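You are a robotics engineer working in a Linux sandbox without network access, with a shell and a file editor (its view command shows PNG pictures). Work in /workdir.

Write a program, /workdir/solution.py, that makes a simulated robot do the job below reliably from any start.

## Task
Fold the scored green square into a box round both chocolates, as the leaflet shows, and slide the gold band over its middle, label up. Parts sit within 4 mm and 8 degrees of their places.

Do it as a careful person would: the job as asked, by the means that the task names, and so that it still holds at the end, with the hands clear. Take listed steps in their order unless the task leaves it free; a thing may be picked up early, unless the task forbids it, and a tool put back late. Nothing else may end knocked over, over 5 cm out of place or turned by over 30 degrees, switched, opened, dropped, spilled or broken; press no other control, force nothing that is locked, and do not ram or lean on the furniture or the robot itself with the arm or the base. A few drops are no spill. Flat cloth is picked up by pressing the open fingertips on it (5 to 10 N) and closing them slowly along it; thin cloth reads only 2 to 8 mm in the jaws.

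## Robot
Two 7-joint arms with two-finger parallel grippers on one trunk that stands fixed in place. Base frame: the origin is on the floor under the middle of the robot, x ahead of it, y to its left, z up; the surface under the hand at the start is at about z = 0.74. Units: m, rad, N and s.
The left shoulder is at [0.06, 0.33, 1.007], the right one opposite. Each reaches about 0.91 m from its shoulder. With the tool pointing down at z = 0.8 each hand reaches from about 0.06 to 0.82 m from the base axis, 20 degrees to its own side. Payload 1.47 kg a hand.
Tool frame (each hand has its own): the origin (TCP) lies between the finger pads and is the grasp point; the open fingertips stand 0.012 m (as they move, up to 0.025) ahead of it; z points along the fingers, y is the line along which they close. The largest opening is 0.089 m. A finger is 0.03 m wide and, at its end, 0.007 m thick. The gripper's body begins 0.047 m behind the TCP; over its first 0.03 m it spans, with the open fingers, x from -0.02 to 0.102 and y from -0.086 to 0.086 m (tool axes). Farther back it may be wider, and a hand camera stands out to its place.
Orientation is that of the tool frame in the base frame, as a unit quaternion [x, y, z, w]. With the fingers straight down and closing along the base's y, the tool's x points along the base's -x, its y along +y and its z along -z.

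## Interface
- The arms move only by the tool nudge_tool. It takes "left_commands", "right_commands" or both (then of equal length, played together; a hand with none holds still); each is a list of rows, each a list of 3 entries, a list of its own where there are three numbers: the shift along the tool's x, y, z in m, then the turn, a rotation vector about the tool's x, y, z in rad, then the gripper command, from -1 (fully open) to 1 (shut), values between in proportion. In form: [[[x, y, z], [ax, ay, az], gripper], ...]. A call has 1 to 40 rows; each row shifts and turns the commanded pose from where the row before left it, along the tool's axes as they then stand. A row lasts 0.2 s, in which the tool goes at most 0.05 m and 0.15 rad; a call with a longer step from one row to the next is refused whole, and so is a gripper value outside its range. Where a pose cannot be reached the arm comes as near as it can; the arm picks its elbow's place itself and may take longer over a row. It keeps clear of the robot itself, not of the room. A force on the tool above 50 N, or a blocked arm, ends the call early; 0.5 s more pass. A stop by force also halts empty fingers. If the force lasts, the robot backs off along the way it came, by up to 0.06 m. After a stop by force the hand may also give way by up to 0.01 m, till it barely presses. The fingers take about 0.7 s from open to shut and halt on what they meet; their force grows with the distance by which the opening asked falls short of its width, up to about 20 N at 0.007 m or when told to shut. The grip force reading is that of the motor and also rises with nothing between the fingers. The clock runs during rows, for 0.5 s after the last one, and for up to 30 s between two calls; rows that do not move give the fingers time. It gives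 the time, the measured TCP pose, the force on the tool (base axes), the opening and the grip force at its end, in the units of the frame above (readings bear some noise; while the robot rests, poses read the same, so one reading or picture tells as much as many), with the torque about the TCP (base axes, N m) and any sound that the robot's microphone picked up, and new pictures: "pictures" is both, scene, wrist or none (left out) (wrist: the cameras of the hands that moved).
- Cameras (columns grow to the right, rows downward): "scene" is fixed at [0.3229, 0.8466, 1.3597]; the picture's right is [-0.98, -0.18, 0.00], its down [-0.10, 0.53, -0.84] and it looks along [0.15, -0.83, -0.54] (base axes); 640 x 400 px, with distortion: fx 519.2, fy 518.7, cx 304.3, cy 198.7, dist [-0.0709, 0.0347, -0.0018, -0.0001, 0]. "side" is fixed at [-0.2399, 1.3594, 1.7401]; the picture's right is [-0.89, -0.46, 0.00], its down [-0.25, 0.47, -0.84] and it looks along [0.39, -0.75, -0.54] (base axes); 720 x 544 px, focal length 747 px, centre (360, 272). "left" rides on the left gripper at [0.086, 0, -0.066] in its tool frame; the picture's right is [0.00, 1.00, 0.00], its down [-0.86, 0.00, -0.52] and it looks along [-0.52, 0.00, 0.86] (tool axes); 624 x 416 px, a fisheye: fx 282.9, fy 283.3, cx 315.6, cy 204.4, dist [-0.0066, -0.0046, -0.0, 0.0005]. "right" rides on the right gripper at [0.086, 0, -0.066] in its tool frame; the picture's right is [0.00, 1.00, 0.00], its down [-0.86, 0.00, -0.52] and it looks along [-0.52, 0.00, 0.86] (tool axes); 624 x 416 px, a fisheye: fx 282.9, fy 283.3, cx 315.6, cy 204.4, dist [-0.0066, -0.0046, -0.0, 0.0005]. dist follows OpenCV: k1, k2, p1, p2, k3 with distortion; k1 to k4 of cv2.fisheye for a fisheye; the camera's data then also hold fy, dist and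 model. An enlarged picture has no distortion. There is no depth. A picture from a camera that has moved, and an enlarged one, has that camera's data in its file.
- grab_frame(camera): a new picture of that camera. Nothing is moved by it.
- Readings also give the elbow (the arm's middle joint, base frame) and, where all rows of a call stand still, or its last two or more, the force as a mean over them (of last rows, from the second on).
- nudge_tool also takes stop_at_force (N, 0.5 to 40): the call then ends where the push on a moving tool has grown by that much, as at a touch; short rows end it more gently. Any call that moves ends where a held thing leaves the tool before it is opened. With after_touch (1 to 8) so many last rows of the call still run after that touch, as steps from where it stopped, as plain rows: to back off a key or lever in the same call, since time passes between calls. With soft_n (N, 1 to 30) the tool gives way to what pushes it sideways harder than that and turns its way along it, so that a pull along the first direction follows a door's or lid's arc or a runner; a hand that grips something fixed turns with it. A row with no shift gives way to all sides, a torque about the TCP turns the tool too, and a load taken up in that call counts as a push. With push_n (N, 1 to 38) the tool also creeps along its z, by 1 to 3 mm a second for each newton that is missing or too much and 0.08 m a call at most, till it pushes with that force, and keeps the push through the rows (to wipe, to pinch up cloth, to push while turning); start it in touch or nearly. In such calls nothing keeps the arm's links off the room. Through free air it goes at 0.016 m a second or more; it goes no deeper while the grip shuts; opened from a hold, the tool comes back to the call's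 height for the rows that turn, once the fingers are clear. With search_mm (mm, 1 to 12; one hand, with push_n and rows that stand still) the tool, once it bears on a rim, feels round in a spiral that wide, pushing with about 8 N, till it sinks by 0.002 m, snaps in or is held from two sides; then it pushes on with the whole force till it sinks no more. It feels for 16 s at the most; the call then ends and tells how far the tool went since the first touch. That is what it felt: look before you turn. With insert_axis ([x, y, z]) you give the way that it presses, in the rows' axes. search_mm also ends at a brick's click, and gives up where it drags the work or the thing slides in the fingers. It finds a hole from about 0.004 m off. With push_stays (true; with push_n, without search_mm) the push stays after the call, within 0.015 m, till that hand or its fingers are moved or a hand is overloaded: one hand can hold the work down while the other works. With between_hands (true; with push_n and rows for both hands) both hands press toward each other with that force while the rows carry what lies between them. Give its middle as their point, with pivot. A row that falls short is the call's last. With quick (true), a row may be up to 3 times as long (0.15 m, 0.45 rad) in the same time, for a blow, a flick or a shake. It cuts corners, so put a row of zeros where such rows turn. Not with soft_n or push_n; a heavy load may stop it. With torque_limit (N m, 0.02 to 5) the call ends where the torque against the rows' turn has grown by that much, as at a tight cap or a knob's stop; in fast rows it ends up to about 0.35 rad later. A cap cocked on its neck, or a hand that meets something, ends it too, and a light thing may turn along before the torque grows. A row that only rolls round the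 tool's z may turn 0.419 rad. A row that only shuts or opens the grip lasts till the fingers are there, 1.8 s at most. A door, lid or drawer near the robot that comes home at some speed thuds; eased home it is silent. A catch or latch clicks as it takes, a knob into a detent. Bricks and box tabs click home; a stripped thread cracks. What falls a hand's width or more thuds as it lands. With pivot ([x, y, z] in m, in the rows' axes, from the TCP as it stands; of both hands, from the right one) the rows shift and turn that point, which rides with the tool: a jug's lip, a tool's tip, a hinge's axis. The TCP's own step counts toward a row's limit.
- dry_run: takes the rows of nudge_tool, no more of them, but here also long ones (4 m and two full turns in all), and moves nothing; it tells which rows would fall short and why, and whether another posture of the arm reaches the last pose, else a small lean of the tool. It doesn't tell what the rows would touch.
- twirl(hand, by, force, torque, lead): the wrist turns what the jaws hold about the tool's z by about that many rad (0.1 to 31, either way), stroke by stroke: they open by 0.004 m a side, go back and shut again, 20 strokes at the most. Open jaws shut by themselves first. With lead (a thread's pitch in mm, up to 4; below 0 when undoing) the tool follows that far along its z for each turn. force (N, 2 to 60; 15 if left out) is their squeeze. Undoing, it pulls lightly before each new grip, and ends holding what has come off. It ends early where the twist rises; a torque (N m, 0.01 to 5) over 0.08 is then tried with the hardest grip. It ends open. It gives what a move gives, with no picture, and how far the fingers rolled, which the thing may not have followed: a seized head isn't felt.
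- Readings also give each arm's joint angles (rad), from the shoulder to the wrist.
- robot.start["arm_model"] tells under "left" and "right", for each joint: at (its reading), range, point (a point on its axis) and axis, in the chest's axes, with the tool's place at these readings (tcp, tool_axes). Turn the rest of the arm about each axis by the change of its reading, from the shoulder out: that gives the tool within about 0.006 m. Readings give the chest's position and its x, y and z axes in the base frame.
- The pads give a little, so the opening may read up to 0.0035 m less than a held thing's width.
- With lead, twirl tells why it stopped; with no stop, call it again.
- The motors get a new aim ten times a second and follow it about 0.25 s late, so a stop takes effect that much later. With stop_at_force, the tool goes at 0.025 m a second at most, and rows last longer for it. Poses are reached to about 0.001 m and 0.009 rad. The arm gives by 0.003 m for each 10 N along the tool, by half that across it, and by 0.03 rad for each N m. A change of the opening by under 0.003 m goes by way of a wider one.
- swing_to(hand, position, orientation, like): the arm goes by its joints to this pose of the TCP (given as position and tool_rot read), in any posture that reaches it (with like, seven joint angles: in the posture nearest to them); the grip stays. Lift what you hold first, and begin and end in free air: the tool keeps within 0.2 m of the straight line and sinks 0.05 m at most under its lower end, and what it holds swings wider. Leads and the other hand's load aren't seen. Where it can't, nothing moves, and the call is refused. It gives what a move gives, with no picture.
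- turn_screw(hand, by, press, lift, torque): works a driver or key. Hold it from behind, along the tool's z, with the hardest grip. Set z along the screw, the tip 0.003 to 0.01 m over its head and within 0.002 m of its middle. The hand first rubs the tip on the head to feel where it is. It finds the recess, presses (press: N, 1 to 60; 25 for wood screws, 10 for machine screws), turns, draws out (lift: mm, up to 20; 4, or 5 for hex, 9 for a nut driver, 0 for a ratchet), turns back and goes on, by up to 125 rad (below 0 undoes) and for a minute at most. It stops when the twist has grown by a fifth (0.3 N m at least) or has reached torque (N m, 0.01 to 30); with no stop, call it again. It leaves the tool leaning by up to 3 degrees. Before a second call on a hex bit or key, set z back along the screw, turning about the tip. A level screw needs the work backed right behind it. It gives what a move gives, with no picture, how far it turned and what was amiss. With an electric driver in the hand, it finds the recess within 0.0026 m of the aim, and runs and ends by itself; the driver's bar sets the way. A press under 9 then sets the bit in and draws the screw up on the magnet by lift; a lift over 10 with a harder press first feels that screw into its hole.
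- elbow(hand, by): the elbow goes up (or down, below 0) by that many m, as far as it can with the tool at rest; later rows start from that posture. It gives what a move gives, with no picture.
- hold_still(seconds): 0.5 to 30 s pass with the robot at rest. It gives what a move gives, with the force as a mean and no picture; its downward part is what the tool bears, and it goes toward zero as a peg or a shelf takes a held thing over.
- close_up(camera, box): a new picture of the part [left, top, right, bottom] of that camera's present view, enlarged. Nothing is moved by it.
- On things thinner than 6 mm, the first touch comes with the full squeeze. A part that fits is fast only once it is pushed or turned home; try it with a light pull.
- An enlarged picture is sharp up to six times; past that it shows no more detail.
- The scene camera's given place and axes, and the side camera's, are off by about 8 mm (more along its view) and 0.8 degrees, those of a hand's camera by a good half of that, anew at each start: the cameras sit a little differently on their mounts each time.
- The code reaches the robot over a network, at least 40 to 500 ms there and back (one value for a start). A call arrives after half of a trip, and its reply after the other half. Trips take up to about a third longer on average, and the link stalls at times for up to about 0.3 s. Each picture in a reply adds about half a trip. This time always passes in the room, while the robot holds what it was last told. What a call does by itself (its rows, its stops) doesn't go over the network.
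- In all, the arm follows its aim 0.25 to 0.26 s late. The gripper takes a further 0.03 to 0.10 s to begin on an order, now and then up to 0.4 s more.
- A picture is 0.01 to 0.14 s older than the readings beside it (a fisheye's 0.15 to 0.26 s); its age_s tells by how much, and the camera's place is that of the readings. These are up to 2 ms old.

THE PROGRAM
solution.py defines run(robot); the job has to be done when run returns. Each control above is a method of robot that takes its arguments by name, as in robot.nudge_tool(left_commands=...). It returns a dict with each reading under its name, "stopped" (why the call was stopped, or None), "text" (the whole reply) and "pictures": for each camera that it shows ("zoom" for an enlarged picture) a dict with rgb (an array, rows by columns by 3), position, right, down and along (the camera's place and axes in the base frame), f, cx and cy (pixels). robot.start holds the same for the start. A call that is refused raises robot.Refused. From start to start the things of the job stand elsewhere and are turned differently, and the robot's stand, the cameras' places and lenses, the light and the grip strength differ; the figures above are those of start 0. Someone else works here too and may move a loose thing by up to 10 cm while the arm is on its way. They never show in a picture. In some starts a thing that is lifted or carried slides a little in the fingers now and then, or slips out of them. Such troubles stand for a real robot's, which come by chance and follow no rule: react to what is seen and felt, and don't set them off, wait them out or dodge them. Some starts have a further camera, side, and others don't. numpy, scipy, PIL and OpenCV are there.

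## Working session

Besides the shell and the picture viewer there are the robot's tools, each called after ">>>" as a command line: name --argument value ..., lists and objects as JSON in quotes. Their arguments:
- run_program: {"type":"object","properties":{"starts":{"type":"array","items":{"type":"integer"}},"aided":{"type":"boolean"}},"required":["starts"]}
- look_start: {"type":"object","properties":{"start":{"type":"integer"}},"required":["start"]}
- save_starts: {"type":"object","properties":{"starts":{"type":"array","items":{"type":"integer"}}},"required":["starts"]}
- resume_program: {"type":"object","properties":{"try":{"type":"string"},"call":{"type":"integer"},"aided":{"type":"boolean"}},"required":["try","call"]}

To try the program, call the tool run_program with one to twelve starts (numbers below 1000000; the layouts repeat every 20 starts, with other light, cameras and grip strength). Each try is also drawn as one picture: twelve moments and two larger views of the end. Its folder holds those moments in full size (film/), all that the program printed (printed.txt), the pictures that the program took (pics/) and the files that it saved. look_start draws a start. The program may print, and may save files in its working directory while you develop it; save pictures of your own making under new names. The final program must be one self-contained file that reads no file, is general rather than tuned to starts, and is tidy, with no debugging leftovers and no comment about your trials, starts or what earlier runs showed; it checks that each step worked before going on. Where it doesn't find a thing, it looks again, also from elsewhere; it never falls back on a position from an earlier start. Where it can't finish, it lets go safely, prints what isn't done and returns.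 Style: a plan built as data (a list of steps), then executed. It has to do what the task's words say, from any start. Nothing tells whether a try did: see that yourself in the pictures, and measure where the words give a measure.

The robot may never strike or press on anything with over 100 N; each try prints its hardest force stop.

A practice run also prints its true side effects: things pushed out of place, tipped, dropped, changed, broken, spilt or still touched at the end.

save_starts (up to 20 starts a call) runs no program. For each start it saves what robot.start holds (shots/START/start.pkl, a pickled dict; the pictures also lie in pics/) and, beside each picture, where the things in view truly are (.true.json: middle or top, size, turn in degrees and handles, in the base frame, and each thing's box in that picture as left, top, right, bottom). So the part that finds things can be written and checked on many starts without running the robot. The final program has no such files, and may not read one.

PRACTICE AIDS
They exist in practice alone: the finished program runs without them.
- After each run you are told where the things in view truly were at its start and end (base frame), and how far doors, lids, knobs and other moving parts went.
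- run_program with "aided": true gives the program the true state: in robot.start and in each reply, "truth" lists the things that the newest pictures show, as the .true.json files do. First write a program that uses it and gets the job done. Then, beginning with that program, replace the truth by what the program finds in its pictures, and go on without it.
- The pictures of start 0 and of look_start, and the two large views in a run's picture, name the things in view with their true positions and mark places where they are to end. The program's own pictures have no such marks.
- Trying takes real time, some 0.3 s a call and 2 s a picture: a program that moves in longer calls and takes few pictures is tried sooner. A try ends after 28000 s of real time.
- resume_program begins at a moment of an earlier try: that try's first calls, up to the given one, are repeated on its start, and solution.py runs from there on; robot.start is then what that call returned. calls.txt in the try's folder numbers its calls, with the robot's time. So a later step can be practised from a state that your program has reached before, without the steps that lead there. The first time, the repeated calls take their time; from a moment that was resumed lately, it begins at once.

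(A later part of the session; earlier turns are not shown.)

```bash
cd /workdir; ls; cat dev/b.sh; wc -l src/*.py; cat src/g_close.py
```

```text
__pycache__
all_scene.png
dev
pics
runs
shots
solution.py
src
start0
#!/bin/bash
# b.sh [final]
cd /workdir; if [ "$1" = final ]; then cat src/[a-h]_*.py > solution.py; else cat src/[a-h]_*.py dev/dbg.py "$@" > solution.py; fi; python3 -m py_compile solution.py && echo built; python3 -m pyflakes solution.py 2>/dev/null | head
   62 src/a_head.py
  220 src/b_vision.py
  196 src/c_arms.py
  144 src/d_eyes.py
  306 src/e_job.py
  116 src/f_fold.py
  350 src/g_close.py
   56 src/h_plan.py
 1450 total
    # ------------------------------------------------------------ closing the box
    # Nothing holds the walls but the band, so from here on one hand clamps the long walls.

    def poker(self, s):
        """Waypoints for the lower corner of the shut fingers, on the box's centre line."""
        card = self.frame(s)
        return lambda x, z, tilt: at(card(x, 0, z), lean(card.x, tilt), FINGER_CORNER, 0)

    def crease_end_point(self, s, overfold):
        """Push the end wall up, lay its point on the chocolate and draw it back, which folds it further."""
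        arms, tip = self.arms, self.poker(s)
        arms.travel(s, tip(125, 70, 35), tip(118, 3, 35))
        arms.travel(s, tip(72.5, 3, 35), tip(72, 17, 38), tip(69, 30, 40), tip(59, 34, 42), step=5)
        arms.move(s, *[tip(50 + 19 * cos(a), 27.2 + 19 * sin(a), 42) for a in (135, 150, 165, 180, 192)], step=3)
        arms.press({s: -UP}, 2)
        arms.move(s, arms.by(s, self.frame(s).x * overfold), step=2)
        arms.press({s: -UP}, 2)
        arms.wait(6)

    def leave_end_point(self, s):
        tip = self.poker(s)
        self.arms.travel(s, tip(27, 45, 42), tip(35, 65, 42), step=6)
        self.arms.travel(s, tip(110, 90, 45))

    def clamp(self, s, force, sidle):
        """Grip both long walls at this hand's end. Where they still gape, take in one and then the other."""
        arms, card = self.arms, self.frame(s)

        def tips(x, y, z, yaw=0):
            return at(card(x, y, z), turn(UP, yaw) * lean(card.x, 52), vec(0, 0, finger_reach(64)))
        arms.jaws(s, OPEN)
        arms.travel(s, tips(110, 0, 90), *([tips(70, 7, 28, 14), tips(58, 7, 17, 14)] if sidle else [tips(62, 0, 34)]))
        arms.travel(s, *[tips(45, 7, 16, 14), tips(45, -7, 16, 14), tips(34, -7, 16)] * sidle, tips(33, 0, 19),
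                    step=5, swivel=0.06, stop_at_force=12)
        arms.move(s, Way(width=68, rows=3))
        if not arms.squeeze(s, 64.5, force, 62) or arms.width(s) > 67.5:
            raise Amiss('the fingers do not hold the long walls')
        self.clamping.add(s)

    def unclamp(self, s):
        out = self.frame(s).x
        self.clamping.discard(s)
        self.arms.move(s, Way(width=OPEN, rows=5))
        self.arms.travel(s, self.arms.by(s, out * 30 + UP * 20), self.arms.by(s, out * 90 + UP * 70), step=15)

    def push_end_in(self, s, tighten):
        """Push an end wall, harder each time, till it leans in between the clamped long walls; then tighten the clamp."""
        arms, tip, folded = self.arms, self.poker(s), {('end wall', s): 95}
        arms.travel(s, tip(110, 7, 35))
        arms.travel(s, tip(73, 7, 35), step=5)
        for force in (5, 7, 9, 11):
            arms.press({s: -self.frame(s).x}, force)
            self.look(1, -1, expect=folded)
            if self.fold_of('end wall', s) > 93.5:
                break
        arms.jaws(-s, arms.aim[-s].width - tighten, wait=3)
        arms.travel(s, tip(110, 20, 35), tip(110, 90, 45))
        self.look(1, -1, expect=folded)
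        if self.fold_of('end wall', s) < 91.5:
            arms.jaws(-s, arms.aim[-s].width + tighten, wait=3)
            raise Amiss(f'the {HAND[s]} end does not stay in')
        self.folds |= folded

    def close_left_end(self):
        """The left hand folds its end in and holds it there, till the long walls pinch it."""
        arms = self.arms
        for s in SIDES:
            self.stand_by(s)
        self.look(1, -1)
        tip = self.poker(-1)
        arms.travel(-1, tip(60, 80, 54), tip(27, 30, 54))
        arms.move(-1, tip(26, 21, 54), step=3, stop_at_force=5)
        arms.press({-1: -UP}, 5)
        self.look(-1)
        self.crease_end_point(1, 5.5)
        arms.move(1, arms.by(1, UP * 2), arms.by(1, UP * 2 - self.frame(1).x * 11), step=2)
        arms.press({1: -UP}, 4)
        arms.travel(-1, tip(32, 40, 54), tip(80, 85, 52))
        folded = {('end wall', 1): 95, ('end point', 1): 97, ('tab', 1, 1): 90, ('tab', 1, -1): 90}
        self.look(-1, expect=folded)
        self.clamp(-1, 8.5, sidle=True)
        self.leave_end_point(1)
        folded |= {('end point', 1): 65} | {('side wall', k): 91.5 for k in SIDES} | {('tab', -1, k): 90 for k in SIDES}
        self.folds['end point', 1] = 65
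        self.look(1, -1, expect=folded)
        if self.fold_of('end wall', 1) < 80 or min(self.fold_of('side wall', k) for k in SIDES) < 85:
            raise Amiss('the long walls do not hold the left end in')
        self.folds |= folded
        if self.fold_of('end wall', 1) < 94:
            self.push_end_in(1, tighten=0)

    def close_right_end(self):
        """The left hand takes the clamp over, lightly, so that the right end can still be pushed in."""
        if 1 not in self.clamping:
            self.clamp(1, 6, sidle=False)
        if -1 in self.clamping:
            self.unclamp(-1)
        self.look(-1)
        self.crease_end_point(-1, 1)
        self.leave_end_point(-1)
        self.folds |= {('end point', -1): 65, ('end wall', -1): 83}
        self.push_end_in(-1, tighten=3.2)

    def fold_long_points(self):
        """One finger lays the first point down and the other brings the second over it; both then press."""
        arms, card = self.arms, self.frame(-1)

        def fingers(first, second, z, rows=1):
            part = vec(FINGER_CORNER[0], 0, finger_reach(second - first))
            return at(card(15, (first + second) / 2, z), lean(card.x, 55), part, second - first, rows)
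        arms.jaws(-1, 85)
        arms.travel(-1, fingers(-42, 43, 95), fingers(-42, 43, 47))
        arms.travel(-1, fingers(-28, 57, 48), fingers(-18, 67, 45), fingers(-12, 73, 41), fingers(-10, 75, 39), step=4)
        arms.move(-1, fingers(-10, 21, 39, 12), pause(3))
        arms.move(-1, fingers(-10, 21, 28.5), step=2, stop_at_force=12)
        arms.press({-1: -UP}, 8)
        arms.wait(20)
        arms.travel(-1, fingers(-10, 21, 45), step=3)
        arms.travel(-1, fingers(-10, 21, 80), at(card(110, 0, 90), lean(card.x, 45), FINGER_CORNER))
        folded = {('side point', 1): 55, ('side point', -1): 47}
        photos = self.look(1, -1, expect=folded)
        if np.mean([self.eyes.bare_share(photo, self.frame(-photo.side)(CHOCOLATE_PLACE, 0, 10)) for photo in photos]) > 0.2:
            raise Amiss('the long points do not stay over the chocolates')
        self.folds |= folded

    # ------------------------------------------------------------ the band

    def see_band(self, photos):
        band, agree = self.eyes.track_band(photos, self.band)
        if agree < 0.75:
            raise Amiss('the band is no longer where it was seen, label up')
        self.band = band

    def carry_band(self, goal, out):
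        """Take the band from above and stand it at the goal, with its hole along out."""
        arms, part = self.arms, vec(0, 0, finger_reach(BAND_SIZE[1]) - 6)
        side = nearest_half_turn(self.band[3], 260)
        tilt = np.interp(self.band[0], [450, 520], [0, 30]) * max(cos(side - 190), 0)

        def over_band():
            return lean(heading(nearest_half_turn(self.band[3], side)), tilt)
        arms.jaws(-1, OPEN)
        photos = [self.go_and_gaze(-1, self.band[:3], over_band(), 230)]
        self.see_band(photos)
        tool = over_band()
        arms.travel(-1, at(self.band[:3] + UP * 70, tool, part), at(self.band[:3] + UP * 45, tool, part), step=20)
        self.see_band(photos + [arms.photo(-1)])
        arms.travel(-1, at(self.band[:3], over_band(), part), step=3, stop_at_force=5)
        if not arms.squeeze(-1, BAND_SIZE[1], 14, 67):
            raise Amiss('the fingers missed the band')
        tool = lean(out, tilt)
        arms.travel(-1, arms.by(-1, UP * 60), step=20)
        arms.travel(-1, at(goal + out * 15 + UP * 80, tool, part), at(goal + UP * 32, tool, part), step=20)
        if not arms.holds(-1, 67):
            raise Amiss('the band slipped out of the fingers')
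        self.set_down(-1, at(goal + UP * (BAND_SIZE[2] / 2 - 1), tool, part), width=OPEN)
        self.band = vec(*arms.where(-1, part), np.degrees(np.arctan2(out[1], out[0])), 0, 0)
        arms.travel(-1, arms.by(-1, UP * 50))

    def band_on_box(self):
        """Measure the band where the box shows through it; give its middle in the right hand's axes of the box."""
        def shape(state):
            faces = band_shape(state)
            return faces[:-1] + [(panel, 0) for panel, _ in card_shape(self.card)] + [faces[0], faces[-1]]
        photos = [self.arms.photo(s) for s in SIDES]
        band, _ = self.eyes.track_band(photos, self.band, (15, 15, 1, 4, 1, 1), shape)
        self.look(photos=photos, screen=band_shape(band))
        band, agree = self.eyes.track_band(photos, band, (4, 4, 1, 4, 1, 1), shape)
        if agree < 0.6:
            raise Amiss('the band is not round the box, label up')
        self.band = band
        return self.frame(-1).local(band[:3])

    def grip_band(self):
        """Take the standing band by its sides, leaning away from the box; give how it sits in the hand."""
        arms, part = self.arms, vec(0, 0, finger_reach(BAND_SIZE[1]))
        out = heading(nearest_half_turn(self.band[3], self.card[2] + 180))
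        middle, tool = self.band[:3] + out * 2 + UP * 0.7, lean(out, 55)
        arms.travel(-1, at(middle + out * 50 + UP * 42, tool, part, OPEN))
        arms.travel(-1, at(middle, tool, part), step=5, stop_at_force=8)
        if not arms.squeeze(-1, BAND_SIZE[1], 17, 67):
            raise Amiss('the fingers missed the band')
        place, tool = arms.pose(-1)
        return tool.inv().apply(self.band[:3] - place) * (1, 0, 1)

    def present_band(self):
        """Stand the band before the box's end, in the fingers; give a maker of waypoints along the box."""
        arms, card = self.arms, self.frame(-1)
        if np.linalg.norm(card.local(self.band[:3])[:2] - (135, 0)) > 25 or abs(nearest_half_turn(self.band[3] - self.card[2], 0)) > 15:
            self.carry_band(card(135, 0, 0), card.x)
        self.stand_by(-1)
        photos = [self.gaze(-1, self.band[:3], lean(card.x, tilt), 210) for tilt in (20, 55)]
        self.see_band(photos)
        part = self.grip_band()
        arms.travel(-1, arms.by(-1, UP * 8), step=4)
        arms.travel(-1, at(card(90, 0, 26), lean(card.x, 55), part), step=15)
        photos = self.look(1, -1)
        self.band = vec(*arms.where(-1, part), self.card[2], 0, 0)
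        band, agree = self.eyes.track_band(photos[1:], self.band, (2, 2, 1, 1, 3, 0))
        if agree < 0.7 or not arms.holds(-1, 67):
            raise Amiss('the band slipped in the fingers')
        place, tool = arms.pose(-1)
        part, card = tool.inv().apply(band[:3] - place) * (1, 0, 1), self.frame(-1)
        level = band_turn(vec(0, 0, 0, band[3], 0, 0)) * band_turn(band).inv() if abs(band[4]) > 4 else Rot.identity()

        def along(x, lift=0, aside=0, rows=1):
            skew = np.interp(x, [20, 35], [0, -7])
            y = aside + np.interp(x, [32, 58], [0, 13]) * sin(skew)
            return at(card(x, y, floor + lift), turn(UP, skew) * level * lean(card.x, 55), part, rows=rows)
        floor = BAND_SIZE[2] / 2
        arms.travel(-1, along(70, 8), along(68, 2), step=10)
        arms.press({-1: -UP}, 2)
        floor += arms.aim[-1].place[2] - along(68).place[2]
        return along

    def push_band(self, *ways):
        """Move the band along the box; give the force against it."""
        self.arms.move(-1, *ways, pause(2), step=3, slack=30)
        return self.arms.force(-1) @ self.frame(-1).x

    def slide_band(self):
        """Lift the box a little and pass the band over it, skewed at first so that it meets one point at a time."""
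        arms, along = self.arms, self.present_band()
        resting_height = arms.pose(1)[0][2] - self.card[3]

        def lift_box(height):
            arms.shift_exactly({1: UP * (resting_height + height - arms.pose(1)[0][2])}, 0.3)
            self.card[3] = height

        def enter(height, aside):
            self.push_band(along(68, 0, aside))
            lift_box(height)
            return self.push_band(along(53, 0, aside)) < 4.5

        def advance(x):
            return self.push_band(*[along(x + ahead, lift, rows=2) for ahead in (4, 2, 0) for lift in (0.5, 3.5)]) < 20
        entered = any(enter(*way) for way in ((3.2, 0), (4.5, 0), (3.2, 1.5), (3.2, -1.5), (2, 0)))
        lift_box(3.2)
        if not entered or not all(map(advance, range(48, -1, -6))):
            self.push_band(*[along(42, 2), along(56)] * entered, along(135))
            lift_box(0)
            raise Amiss('the band catches on the box')
        self.push_band(along(0))
        lift_box(0.8)
        self.folds |= {(name, s): angle for name, angle in (('side point', 85), ('end point', 83)) for s in SIDES}
        self.band = vec(*self.frame(-1)(0, 0, BAND_SIZE[2] / 2), self.card[2], 0, 0)

    def release_band(self):
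        """Ease the push off, so that neither hand springs forward, and let go."""
        arms, out = self.arms, self.frame(-1).x
        for _ in range(5):
            push = self.push_band()
            if abs(push) < 1.5:
                break
            self.push_band(arms.by(-1, out * np.clip(push, -8, 8)))
        arms.move(-1, Way(width=OPEN, rows=4))
        arms.move(-1, arms.by(-1, out * 80 + UP * 70), step=15)

    def centre_band(self):
        """Bring the band to the middle of the box, with a new grip if it has slid, and see that it stays there."""
        arms = self.arms
        off = self.band_on_box() * (1, 1, 0)
        if arms.holds(-1, 67) and np.linalg.norm(off) > 7:
            self.release_band()
            off = self.band_on_box() * (1, 1, 0)
        if not arms.holds(-1, 67):
            self.grip_band()
        for _ in range(TRIES):
            if np.linalg.norm(off) < 1.2:
                break
            shift = -off @ self.frame(-1).axes
            arms.shift_exactly({-1: shift}, 0.5, against=1)
            self.band[:3] += shift
            off = self.band_on_box() * (1, 1, 0)
        self.release_band()
        if np.linalg.norm(self.band_on_box()[:2]) > 2.8:
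            raise Amiss('the band does not stay on the middle of the box')

    def square_the_ends(self):
        """Press both end points down, push them home under the long points and ease the walls back upright."""
        arms, tips = self.arms, {s: self.poker(s) for s in SIDES}
        out = {s: self.frame(s).x for s in SIDES}
        arms.move_both({s: [tips[s](70, 80, 42), tips[s](35, 48, 42), pause(3)] for s in SIDES}, step=15)
        for s in SIDES:
            arms.forget_aim(s)
        arms.move_both({s: [tips[s](35, 28.5, 42)] for s in SIDES}, step=4, stop_at_force=8)
        arms.press({s: -UP for s in SIDES}, 3)
        arms.move_both({s: [arms.by(s, -out[s] * 4.5), pause(2)] for s in SIDES}, step=1.5)
        arms.shift_exactly({s: out[s] * 1.9 for s in SIDES}, 0.4)
        arms.move_both({s: [arms.by(s, UP * 12)] for s in SIDES}, step=3)
        arms.move_both({s: [tips[s](110, 90, 45)] for s in SIDES})

    def finish(self):
        self.band_on_box()
        self.square_the_ends()
        self.folds |= {('end wall', s): 92.5 for s in SIDES} | {('end point', s): 85 for s in SIDES}
        off = np.linalg.norm(self.band_on_box()[:2])
        walls = [self.fold_of(kind, s) for kind in ('end wall', 'side wall') for s in SIDES]
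        if not all(87.5 < wall < 95.3 for wall in walls):
            raise Amiss('the walls do not stand square')
        if off > 4:
            raise Amiss('the band is off the middle of the box')

    # ------------------------------------------------------------ after a mishap

    def let_go(self, s):
        """Stand down whatever the hand holds, free the box, and draw back."""
        arms = self.arms
        if s in self.clamping:
            self.unclamp(s)
        elif arms.holds(s, 30):
            height = arms.pose(s)[0][2] - TABLE
            if height > 60 and np.linalg.norm(arms.pose(s)[0][:2] - SPOT[:2]) < 170:
                arms.move(s, Way(Frame(*SPOT, s)(190, 0, height)))
            arms.move(s, arms.by(s, -UP * max(height - 40, 0)), step=4, stop_at_force=3)
            self.set_down(s, arms.by(s, UP * (TABLE + 18 - arms.aim[s].place[2])), width=min(arms.width(s) + 15, OPEN))
        place, tool = arms.pose(s)
        if place[2] < TABLE + 110:
            back = -tool.apply(UP)
            arms.move(s, arms.by(s, UP * 8 + back * 25), arms.by(s, UP * 60 + back * 80), step=12)

    def start_afresh(self):
        """Both hands let go, and everything is looked for anew."""
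        for s in SIDES:
            self.let_go(s)
        self.find_card()
        if self.band is not None:
            self.find_loose_things()

    def free_right_hand(self):
        """The left hand keeps the box shut."""
        if self.clamping != {-1}:
            self.let_go(-1)
        else:
            self.let_go(1)

    def find_band_again(self):
        """The left hand keeps the box shut, while the right one looks for the band."""
        self.let_go(-1)
        self.look_round(0, (-1,))
        self.stand_by(-1)
        self.photos.append(self.arms.photo(-1))
        band = self.eyes.search_band(self.photos)
        if band is None:
            raise Amiss('the gold band is not in sight, label up')
        self.band = band

    def carry_on(self):
        """Nothing needs undoing."""
```

```bash
cd /workdir; cat src/h_plan.py; dev/b.sh; sed -i 's/self.frame(1).x \* 11), step=2)/self.frame(1).x * 5), step=2)/' solution.py; grep -n 'frame(1).x \* 5' solution.py; cat dev/lw.py
```

```text
# ---------------------------------------------------------------- the plan

Step = namedtuple('Step', 'name action arguments remedy')
PLAN = [
    Step('find the green square', Job.find_card, (), Job.carry_on),
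    Step('true the right camera', Job.calibrate, (-1,), Job.start_afresh),
    Step('true the left camera', Job.calibrate, (1,), Job.start_afresh),
    Step('find the chocolates and the band', Job.find_loose_things, (), Job.start_afresh),
    Step('clear the work place', Job.clear_work_place, (), Job.start_afresh),
    Step('bring the card to the work place', Job.bring_card, (), Job.start_afresh),
    Step('fold the left tabs', Job.fold_tabs, (1,), Job.start_afresh),
    Step('fold the right tabs', Job.fold_tabs, (-1,), Job.start_afresh),
    Step('raise the right short wall', Job.raise_end_wall, (-1,), Job.start_afresh),
    Step('raise the left short wall', Job.raise_end_wall, (1,), Job.start_afresh),
    Step('raise the far long wall', Job.raise_side_wall, (1,), Job.start_afresh),
    Step('raise the near long wall', Job.raise_side_wall, (-1,), Job.start_afresh),
    Step('lay in the first chocolate', Job.pack_chocolate, (-1,), Job.start_afresh),
    Step('lay in the second chocolate', Job.pack_chocolate, (1,), Job.start_afresh),
    Step('fold in the left short point', Job.close_left_end, (), Job.start_afresh),
    Step('fold in the right short point', Job.close_right_end, (), Job.free_right_hand),
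    Step('fold over the long points', Job.fold_long_points, (), Job.free_right_hand),
    Step('slide the band on', Job.slide_band, (), Job.find_band_again),
    Step('centre the band', Job.centre_band, (), Job.carry_on),
    Step('let go of the box', Job.let_go, (1,), Job.carry_on),
    Step('square the ends and check the box', Job.finish, (), Job.carry_on),
    Step('take the right hand away', Job.leave_work, (-1,), Job.carry_on),
    Step('take the left hand away', Job.leave_work, (1,), Job.carry_on),
]


def attempt(job, step):
    """Do a step, with its remedy before each new try; tell whether it worked."""
    for number in range(TRIES + 1):
        try:
            if number:
                step.remedy(job)
            step.action(job, *step.arguments)
            return True
        except (Amiss, job.arms.robot.Refused) as trouble:
            print(f'{step.name}: {trouble}')
    return False


def run(robot):
    job = Job(robot)
    for number, step in enumerate(PLAN):
        if not attempt(job, step):
            for s in (-1, 1):
                try:
                    job.let_go(s)
                except (Amiss, robot.Refused) as trouble:
                    print(f'letting go: {trouble}')
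            print('Not done:', '; '.join(rest.name for rest in PLAN[number:]))
            return
    print('The box is folded round both chocolates, with the band on its middle.')
built
1120:        arms.move(1, arms.by(1, UP * 2), arms.by(1, UP * 2 - self.frame(1).x * 5), step=2)
import glob, re, sys
for d in sorted(sum((glob.glob(f'runs/{r}_start*') for r in sys.argv[1:]), [])):
    L = open(d + '/log.txt').read().splitlines(); out = d[5:]; T = {}
    for i, l in enumerate(L[:-1]):
        m = re.match(r'\s+\d+ (close_left|close_right|fold_long|present_b|band_on_box<cen)', l)
        if m and 'true' in L[i+1]: T.setdefault(m.group(1), []).append(([x.split() for x in l.split('@')[0].split('|')], [x.split() for x in L[i+1].split(' d[')[0].split('|')]))
    try:
        a = T['close_left']
        out += f" long {'/'.join(a[0][1][3])} pt {'/'.join(a[0][1][4])} | L " + ' '.join(f'{t[1][0]}({m[1][0]})' for m, t in a[2:])
        for k in ('close_right', 'fold_long', 'present_b', 'band_on_box<cen'): m, t = T[k][-1 if k[0] != 'b' else 0]; out += f" | {'/'.join(t[1])}({'/'.join(m[1])})"
    except KeyError: pass
    print(out)
```

>>> run_program --starts '[42,7,12]' --aided true

```text
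start 42: the program ran to its end; ended at 1124 s after 592 calls; force stops 1, the hardest at 50 N; side effects: none; picture: runs/045_start42/film.png
truly, at the start (base frame, m): scored green square middle [0.348, 0.141, 0.741], turned 67.0 degrees; gold paper band middle [0.34, -0.015, 0.758], turned -33.0 degrees; round chocolate middle [0.389, -0.142, 0.755], turned -124.0 degrees; round chocolate middle [0.557, -0.145, 0.753], turned 67.0 degrees; scored green square front point middle [0.415, 0.113, 0.751], turned to 16.0 degrees (shut 86.0, open 0.0); scored green square right front tab middle [0.405, 0.177, 0.746], turned to 22.0 degrees (shut 90.0, open 0.0); scored green square front wall middle [0.39, 0.123, 0.743], turned to 9.0 degrees (shut 90.0, open 0.0); scored green square right point middle [0.379, 0.216, 0.749], turned to 16.0 degrees (shut 90.0, open 0.0); scored green square right wall middle [0.37, 0.194, 0.743], turned to 8.9 degrees (shut 90.0, open 0.0); scored green square left front tab middle [0.362, 0.075, 0.746], turned to 22.0 degrees (shut 90.0, open 0.0); scored green square right back tab middle [0.334, 0.207, 0.746], turned to 22.0 degrees (shut 90.0, open 0.0); scored green square left wall middle [0.325, 0.088, 0.743], turned to 8.9 degrees (shut 90.0, open 0.0); scored green square left point middle [0.316, 0.066, 0.749], turned to 16.0 degrees (shut 90.0, open 0.0); scored green square back wall middle [0.306, 0.159, 0.743], turned to 9.0 degrees (shut 90.0, open 0.0); scored green square back point middle [0.281, 0.169, 0.751], turned to 16.0 degrees (shut 90.0, open 0.0); scored green square left back tab middle [0.291, 0.105, 0.746], turned to 22.0 degrees (shut 90.0, open 0.0)
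truly, at the end (base frame, m): scored green square middle [0.431, 0.252, 0.74], turned 100.0 degrees; gold paper band middle [0.34, -0.015, 0.758], turned -33.0 degrees; round chocolate middle [0.427, 0.276, 0.75], turned -136.0 degrees; round chocolate middle [0.431, 0.232, 0.75], turned 95.0 degrees; scored green square left point middle [0.444, 0.182, 0.767], turned to 17.6 degrees (shut 90.0, open 0.0); scored green square right point middle [0.422, 0.303, 0.77], turned to 77.1 degrees (shut 90.0, open 0.0); scored green square left wall middle [0.441, 0.198, 0.749], turned to 40.6 degrees (shut 90.0, open 0.0); scored green square left back tab middle [0.409, 0.199, 0.754], turned to 82.9 degrees (shut 90.0, open 0.0); scored green square left front tab middle [0.471, 0.21, 0.754], turned to 77.2 degrees (shut 90.0, open 0.0); scored green square back point middle [0.389, 0.244, 0.782], turned to 0.6 degrees (shut 90.0, open 0.0); scored green square front point middle [0.474, 0.259, 0.781], turned to 16.5 degrees (shut 86.0, open 0.0); scored green square right wall middle [0.422, 0.303, 0.751], turned to 54.4 degrees (shut 90.0, open 0.0); scored green square right front tab middle [0.455, 0.301, 0.754], turned to 77.0 degrees (shut 90.0, open 0.0); scored green square right back tab middle [0.392, 0.29, 0.755], turned to 82.0 degrees (shut 90.0, open 0.0); scored green square back wall middle [0.396, 0.245, 0.754], turned to 75.0 degrees (shut 90.0, open 0.0); scored green square front wall middle [0.468, 0.258, 0.753], turned to 68.1 degrees (shut 90.0, open 0.0)
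truly, parts that move: scored green square front point turns from 86 (shut) to 0 (open) degrees: 16 at the start, 9.7 to 22.3 on the way, 16.5 at the end; scored green square right front tab turns from 90 (shut) to 0 (open) degrees: 22 at the start, 22 to 134.9 on the way, 77 at the end; scored green square front wall turns from 90 (shut) to 0 (open) degrees: 9 at the start, -0 to 124.3 on the way, 68.1 at the end; scored green square right point turns from 90 (shut) to 0 (open) degrees: 16 at the start, 16 to 129.3 on the way, 77.1 at the end; scored green square right wall turns from 90 (shut) to 0 (open) degrees: 8.9 at the start, 3 to 96.8 on the way, 54.4 at the end; scored green square left front tab turns from 90 (shut) to 0 (open) degrees: 22 at the start, 22 to 134.6 on the way, 77.2 at the end; scored green square right back tab turns from 90 (shut) to 0 (open) degrees: 22 at the start, 22 to 146.7 on the way, 82 at the end; scored green square left wall turns from 90 (shut) to 0 (open) degrees: 8.9 at the start, 3.6 to 95.2 on the way, 40.6 at the end
373 fold in the left short point: the long walls do not hold the left end in
444 fold in the left short point: the fingers do not hold the long walls
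515 fold in the left short point: the fingers do not hold the long walls
587 fold in the left short point: the fingers do not hold the long walls
592 Not done: fold in the left short point; fold in the right short point; fold over the long points; slide the band on; centre the band; let go of the box; square the ends and check the box; take the right hand away; take the left hand away

start 7: the program ran to its end; ended at 1019 s after 615 calls; force stops 0; side effects: none; picture: runs/045_start7/film.png
truly, at the start (base frame, m): scored green square middle [0.474, 0.137, 0.741], turned -160.0 degrees; gold paper band middle [0.367, 0.048, 0.764], turned 23.0 degrees; round chocolate middle [0.594, -0.102, 0.749], turned 154.0 degrees; round chocolate middle [0.482, -0.188, 0.749], turned -28.0 degrees; scored green square front point middle [0.45, 0.205, 0.751], turned to 16.0 degrees (shut 86.0, open 0.0); scored green square right front tab middle [0.409, 0.154, 0.746], turned to 22.0 degrees (shut 90.0, open 0.0); scored green square front wall middle [0.459, 0.18, 0.743], turned to 9.0 degrees (shut 90.0, open 0.0); swap trimmings board middle [0.449, -0.032, 0.743], turned -91.0 degrees; scored green square right point middle [0.398, 0.109, 0.749], turned to 16.0 degrees (shut 90.0, open 0.0); scored green square right wall middle [0.42, 0.117, 0.743], turned to 8.9 degrees (shut 90.0, open 0.0); scored green square left front tab middle [0.513, 0.192, 0.746], turned to 22.0 degrees (shut 90.0, open 0.0); scored green square right back tab middle [0.435, 0.082, 0.746], turned to 22.0 degrees (shut 90.0, open 0.0); scored green square left wall middle [0.529, 0.156, 0.743], turned to 8.9 degrees (shut 90.0, open 0.0); scored green square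 left point middle [0.551, 0.164, 0.749], turned to 16.0 degrees (shut 90.0, open 0.0); scored green square back wall middle [0.49, 0.094, 0.743], turned to 9.0 degrees (shut 90.0, open 0.0); scored green square back point middle [0.499, 0.068, 0.751], turned to 16.0 degrees (shut 90.0, open 0.0)
truly, at the end (base frame, m): scored green square middle [0.418, 0.31, 0.742], turned -79.0 degrees; gold paper band middle [0.419, 0.311, 0.758], turned 100.0 degrees; round chocolate middle [0.413, 0.329, 0.751], turned -161.0 degrees; round chocolate middle [0.423, 0.288, 0.751], turned -6.0 degrees; scored green square left point middle [0.412, 0.341, 0.768], turned to 83.7 degrees (shut 90.0, open 0.0); scored green square left wall middle [0.41, 0.353, 0.755], turned to 93.9 degrees (shut 90.0, open 0.0); scored green square right point middle [0.425, 0.278, 0.768], turned to 85.7 degrees (shut 90.0, open 0.0); scored green square right wall middle [0.427, 0.266, 0.755], turned to 92.0 degrees (shut 90.0, open 0.0); scored green square left back tab middle [0.441, 0.35, 0.752], turned to 89.9 degrees (shut 90.0, open 0.0); scored green square left front tab middle [0.382, 0.339, 0.752], turned to 90.0 degrees (shut 90.0, open 0.0); scored green square right front tab middle [0.395, 0.269, 0.752], turned to 90.0 degrees (shut 90.0, open 0.0); swap trimmings board middle [0.449, -0.032, 0.743], turned -91.0 degrees; scored green square right back tab middle [0.455, 0.28, 0.752], turned to 89.9 degrees (shut 90.0, open 0.0); scored green square back point middle [0.435, 0.313, 0.771], turned to 82.9 degrees (shut 90.0, open 0.0); scored green square front point middle [0.402, 0.307, 0.77], turned to 87.4 degrees (shut 86.0, open 0.0); scored green square back wall middle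 [0.45, 0.316, 0.755], turned to 91.0 degrees (shut 90.0, open 0.0)
truly, parts that move: scored green square front point turns from 86 (shut) to 0 (open) degrees: 16 at the start, -18.7 to 90 on the way, 87.4 at the end; scored green square right front tab turns from 90 (shut) to 0 (open) degrees: 22 at the start, 22 to 150.6 on the way, 90 at the end; scored green square front wall turns from 90 (shut) to 0 (open) degrees: 9 at the start, 2.9 to 139.4 on the way, 91 at the end; scored green square right point turns from 90 (shut) to 0 (open) degrees: 16 at the start, 16 to 110.1 on the way, 85.7 at the end; scored green square right wall turns from 90 (shut) to 0 (open) degrees: 8.9 at the start, 3 to 96.3 on the way, 92 at the end; scored green square left front tab turns from 90 (shut) to 0 (open) degrees: 22 at the start, 22 to 150.5 on the way, 90 at the end; scored green square right back tab turns from 90 (shut) to 0 (open) degrees: 22 at the start, 22 to 149.9 on the way, 89.9 at the end; scored green square left wall turns from 90 (shut) to 0 (open) degrees: 8.9 at the start, 4.8 to 96.7 on the way, 93.9 at the end
615 The box is folded round both chocolates, with the band on its middle.

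start 12: the program ran to its end; ended at 1018 s after 574 calls; force stops 0; side effects: none; picture: runs/045_start12/film.png
truly, at the start (base frame, m): scored green square middle [0.469, 0.272, 0.741], turned 178.0 degrees; gold paper band middle [0.385, 0.052, 0.763], turned 134.0 degrees; round chocolate middle [0.397, -0.116, 0.755], turned -151.0 degrees; round chocolate middle [0.509, 0.139, 0.749], turned -58.0 degrees; swap trimmings board middle [0.425, -0.05, 0.743], turned -96.0 degrees; scored green square right point middle [0.388, 0.275, 0.749], turned to 16.0 degrees (shut 90.0, open 0.0); scored green square right front tab middle [0.415, 0.312, 0.746], turned to 22.0 degrees (shut 90.0, open 0.0); scored green square right wall middle [0.411, 0.274, 0.743], turned to 8.9 degrees (shut 90.0, open 0.0); scored green square right back tab middle [0.412, 0.235, 0.746], turned to 22.0 degrees (shut 90.0, open 0.0); scored green square back point middle [0.466, 0.199, 0.751], turned to 16.0 degrees (shut 90.0, open 0.0); scored green square front point middle [0.472, 0.344, 0.751], turned to 16.0 degrees (shut 86.0, open 0.0); scored green square front wall middle [0.471, 0.317, 0.743], turned to 9.0 degrees (shut 90.0, open 0.0); scored green square back wall middle [0.467, 0.226, 0.743], turned to 9.0 degrees (shut 90.0, open 0.0); scored green square left front tab middle [0.526, 0.308, 0.746], turned to 22.0 degrees (shut 90.0, open 0.0); scored green square left back tab middle [0.523, 0.231, 0.746], turned to 22.0 degrees (shut 90.0, open 0.0); scored green square left wall middle [0.527, 0.269, 0.743], turned to 8.9 degrees (shut 90.0, open 0.0)
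truly, at the end (base frame, m): scored green square middle [0.416, 0.309, 0.742], turned 107.0 degrees; gold paper band middle [0.414, 0.31, 0.758], turned 107.0 degrees; round chocolate middle [0.422, 0.287, 0.751], turned -127.0 degrees; round chocolate middle [0.41, 0.33, 0.751], turned -56.0 degrees; scored green square right point middle [0.406, 0.339, 0.768], turned to 85.0 degrees (shut 90.0, open 0.0); scored green square right wall middle [0.403, 0.351, 0.755], turned to 92.7 degrees (shut 90.0, open 0.0); scored green square left point middle [0.426, 0.277, 0.768], turned to 87.5 degrees (shut 90.0, open 0.0); scored green square left wall middle [0.429, 0.266, 0.755], turned to 90.2 degrees (shut 90.0, open 0.0); scored green square right front tab middle [0.434, 0.352, 0.752], turned to 89.5 degrees (shut 90.0, open 0.0); scored green square left back tab middle [0.398, 0.265, 0.752], turned to 89.8 degrees (shut 90.0, open 0.0); scored green square right back tab middle [0.376, 0.334, 0.752], turned to 89.7 degrees (shut 90.0, open 0.0); scored green square left front tab middle [0.456, 0.283, 0.752], turned to 89.5 degrees (shut 90.0, open 0.0); scored green square front point middle [0.432, 0.313, 0.771], turned to 82.9 degrees (shut 86.0, open 0.0); scored green square back point middle [0.4, 0.304, 0.77], turned to 87.4 degrees (shut 90.0, open 0.0); swap trimmings board middle [0.425, -0.05, 0.743], turned -96.0 degrees; scored green square front wall middle [0.446, 0.318, 0.755], turned to 90.9 degrees (shut 90.0, open 0.0)
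truly, parts that move: scored green square right point turns from 90 (shut) to 0 (open) degrees: 16 at the start, 16 to 108.5 on the way, 85 at the end; scored green square right front tab turns from 90 (shut) to 0 (open) degrees: 22 at the start, 22 to 138.8 on the way, 89.5 at the end; scored green square right wall turns from 90 (shut) to 0 (open) degrees: 8.9 at the start, 0.1 to 96.4 on the way, 92.7 at the end; scored green square right back tab turns from 90 (shut) to 0 (open) degrees: 22 at the start, 22 to 147.7 on the way, 89.7 at the end; scored green square back point turns from 90 (shut) to 0 (open) degrees: 16 at the start, -12.7 to 90.4 on the way, 87.4 at the end; scored green square front point turns from 86 (shut) to 0 (open) degrees: 16 at the start, -0.4 to 87.7 on the way, 82.9 at the end; scored green square front wall turns from 90 (shut) to 0 (open) degrees: 9 at the start, 0.6 to 128.8 on the way, 90.9 at the end; scored green square back wall turns from 90 (shut) to 0 (open) degrees: 9 at the start, 0.9 to 136.9 on the way, 91 at the end
574 The box is folded round both chocolates, with the band on its middle.
```

```bash
cd /workdir; python3 dev/lw.py 045; grep -n -A1 'close_left\|push_end' runs/045_start42/log.txt | cut -c1-260 | head -60; grep -n -i 'stop' runs/045_start42/calls.txt | head
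```

```text
045_start12 long 75/70 pt -2/7 | L 90(90) 90(92) | 96/40(95/39) | 96/96(97/97) | 96/96(96/96) | 96/96(97/95)
045_start42 long 75/68 pt -2/14 | L 88(88) 64(64) 54(51) 54(47) 73(51) 54(52) 54(52) 70(56) 54(51) 54(52) 67(53)
045_start7 long 76/75 pt -2/-1 | L 92(92) 91(92) | 96/39(93/40) | 93/96(94/95) | 92/95(94/94) | 92/96(93/93)
95:  339 close_left_end<attempt  78  77  79  77 |  39  38 |  19  17 |  73  70 |   1  12 @[420.8 308.1 100.5] F[[0,0,0],[0,0,0]]
96-      true                    82  77  83  77 |  40  39 |  18  18 |  75  68 |  -2  14 d[ 0.8  0.1 -0.5] choc [[21, 0], [-21, 1]]
97:  347 close_left_end<attempt  80  79  79  80 |  38  39 |  17  16 |  73  71 |   1  10 @[420.9 307.5 100.6] F[[0,0,0],[0,-1,3]]
98-      true                    82  77  83  77 |  40  39 |  18  18 |  75  68 |  -2  14 d[ 0.9 -0.5 -0.4] choc [[22, 0], [-21, 1]]
99:  362 close_left_end<attempt  82  87  78  80 |  88  40 |  97  16 |  70  67 |   0   9 @[422.  307.9 100.2] F[[0,-1,3],[0,0,0]]
100-      true                    86  85  83  77 |  88  39 | 105  18 |  72  64 |  -2  14 d[ 1.  -0.1  0.2] choc [[21, 0], [-23, 3]]
--
102:  373 close_left_end<attempt  99  99  90 102 |  64  39 |  64  16 | 106 100 |   2   5 @[420.8 309.5 100.3] F[[1,0,0],[0,-1,2]]
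103-      true                   122 110 110 102 |  64  40 |  64  18 | 106 100 |  -0  16 d[0.8 0.5 0.3] choc [[21, -1], [-24, 2]]
--
106:  409 close_left_end<attempt  80  79  79  78 |  51  38 |  67  18 |  72  71 |   3  12 @[421.5 309.5 100.1] F[[0,0,0],[1,0,0]]
107-      true                    82  77  83  77 |  54  40 |  64  18 |  75  68 |  -0  16 d[1.5 0.5 0.1] choc [[21, 0], [-23, 3]]
108:  419 close_left_end<attempt  80  81  79  80 |  47  39 |  72  16 |  73  71 |   2  11 @[421.3 308.9 100. ] F[[0,0,-1],[0,-2,5]]
109-      true                    82  77  83  77 |  54  40 |  64  18 |  75  68 |  -0  16 d[ 1.3 -0.1  0. ] choc [[21, 0], [-23, 2]]
110:  439 close_left_end<attempt  78  82  78  80 |  51  40 |  72  16 |  71  68 |   0  10 @[421.7 308.9  99.7] F[[-1,0,4],[0,0,0]]
111-      true                    82  77  83  77 |  73  40 | 119  18 |  72  64 |  -0  16 d[ 1.7 -1.1 -0.3] choc [[21, 0], [-23, 4]]
--
116:  481 close_left_end<attempt  81  78  78  78 |  52  39 |  76  16 |  73  71 |   3  12 @[423.8 285.4  99. ] F[[0,0,1],[0,0,0]]
117-      true                    82  77  83  77 |  54  40 |  74  18 |  75  68 |   0  16 d[ 0.8  0.4 -0. ] choc [[22, 0], [-25, 3]]
118:  490 close_left_end<attempt  79  80  80  80 |  52  39 |  74  16 |  73  72 |   2  11 @[424.1 284.4  98.8] F[[0,0,0],[-2,0,4]]
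119-      true                    82  77  83  77 |  54  40 |  74  18 |  75  68 |   0  16 d[ 1.1 -0.6 -0.2] choc [[23, 1], [-24, 2]]
120:  510 close_left_end<attempt  73  79  78  79 |  56  40 |  72  16 |  71  68 |   1  10 @[425.1 284.5  98.4] F[[-1,1,6],[0,0,1]]
121-      true                    82  77  83  77 |  70  41 | 121  18 |  73  64 |   0  16 d[ 1.1 -0.5 -0.6] choc [[23, 1], [-24, 3]]
--
125:  551 close_left_end<attempt  81  80  78  78 |  51  40 |  73  18 |  73  70 |   4  13 @[431.1 250.4  98.5] F[[0,1,0],[0,0,-1]]
126-      true                    82  77  83  77 |  54  41 |  77  18 |  75  68 |   0  16 d[ 1.1  0.4 -0.5] choc [[25, 0], [-18, 4]]
127:  560 close_left_end<attempt  80  81  80  80 |  52  39 |  74  16 |  73  71 |   1  11 @[431.1 249.7  98.4] F[[0,0,0],[0,0,5]]
128-      true                    82  77  83  77 |  54  41 |  77  18 |  75  68 |   0  16 d[ 1.1 -0.3 -0.6] choc [[26, 0], [-17, 4]]
129:  581 close_left_end<attempt  75  81  78  80 |  53  40 |  72  16 |  71  68 |   1  10 @[431.8 249.3  98. ] F[[1,1,4],[0,0,0]]
130-      true                    82  77  83  77 |  67  41 | 123  18 |  73  64 |   0  16 d[ 1.8 -0.7 -1. ] choc [[26, 1], [-18, 5]]
```

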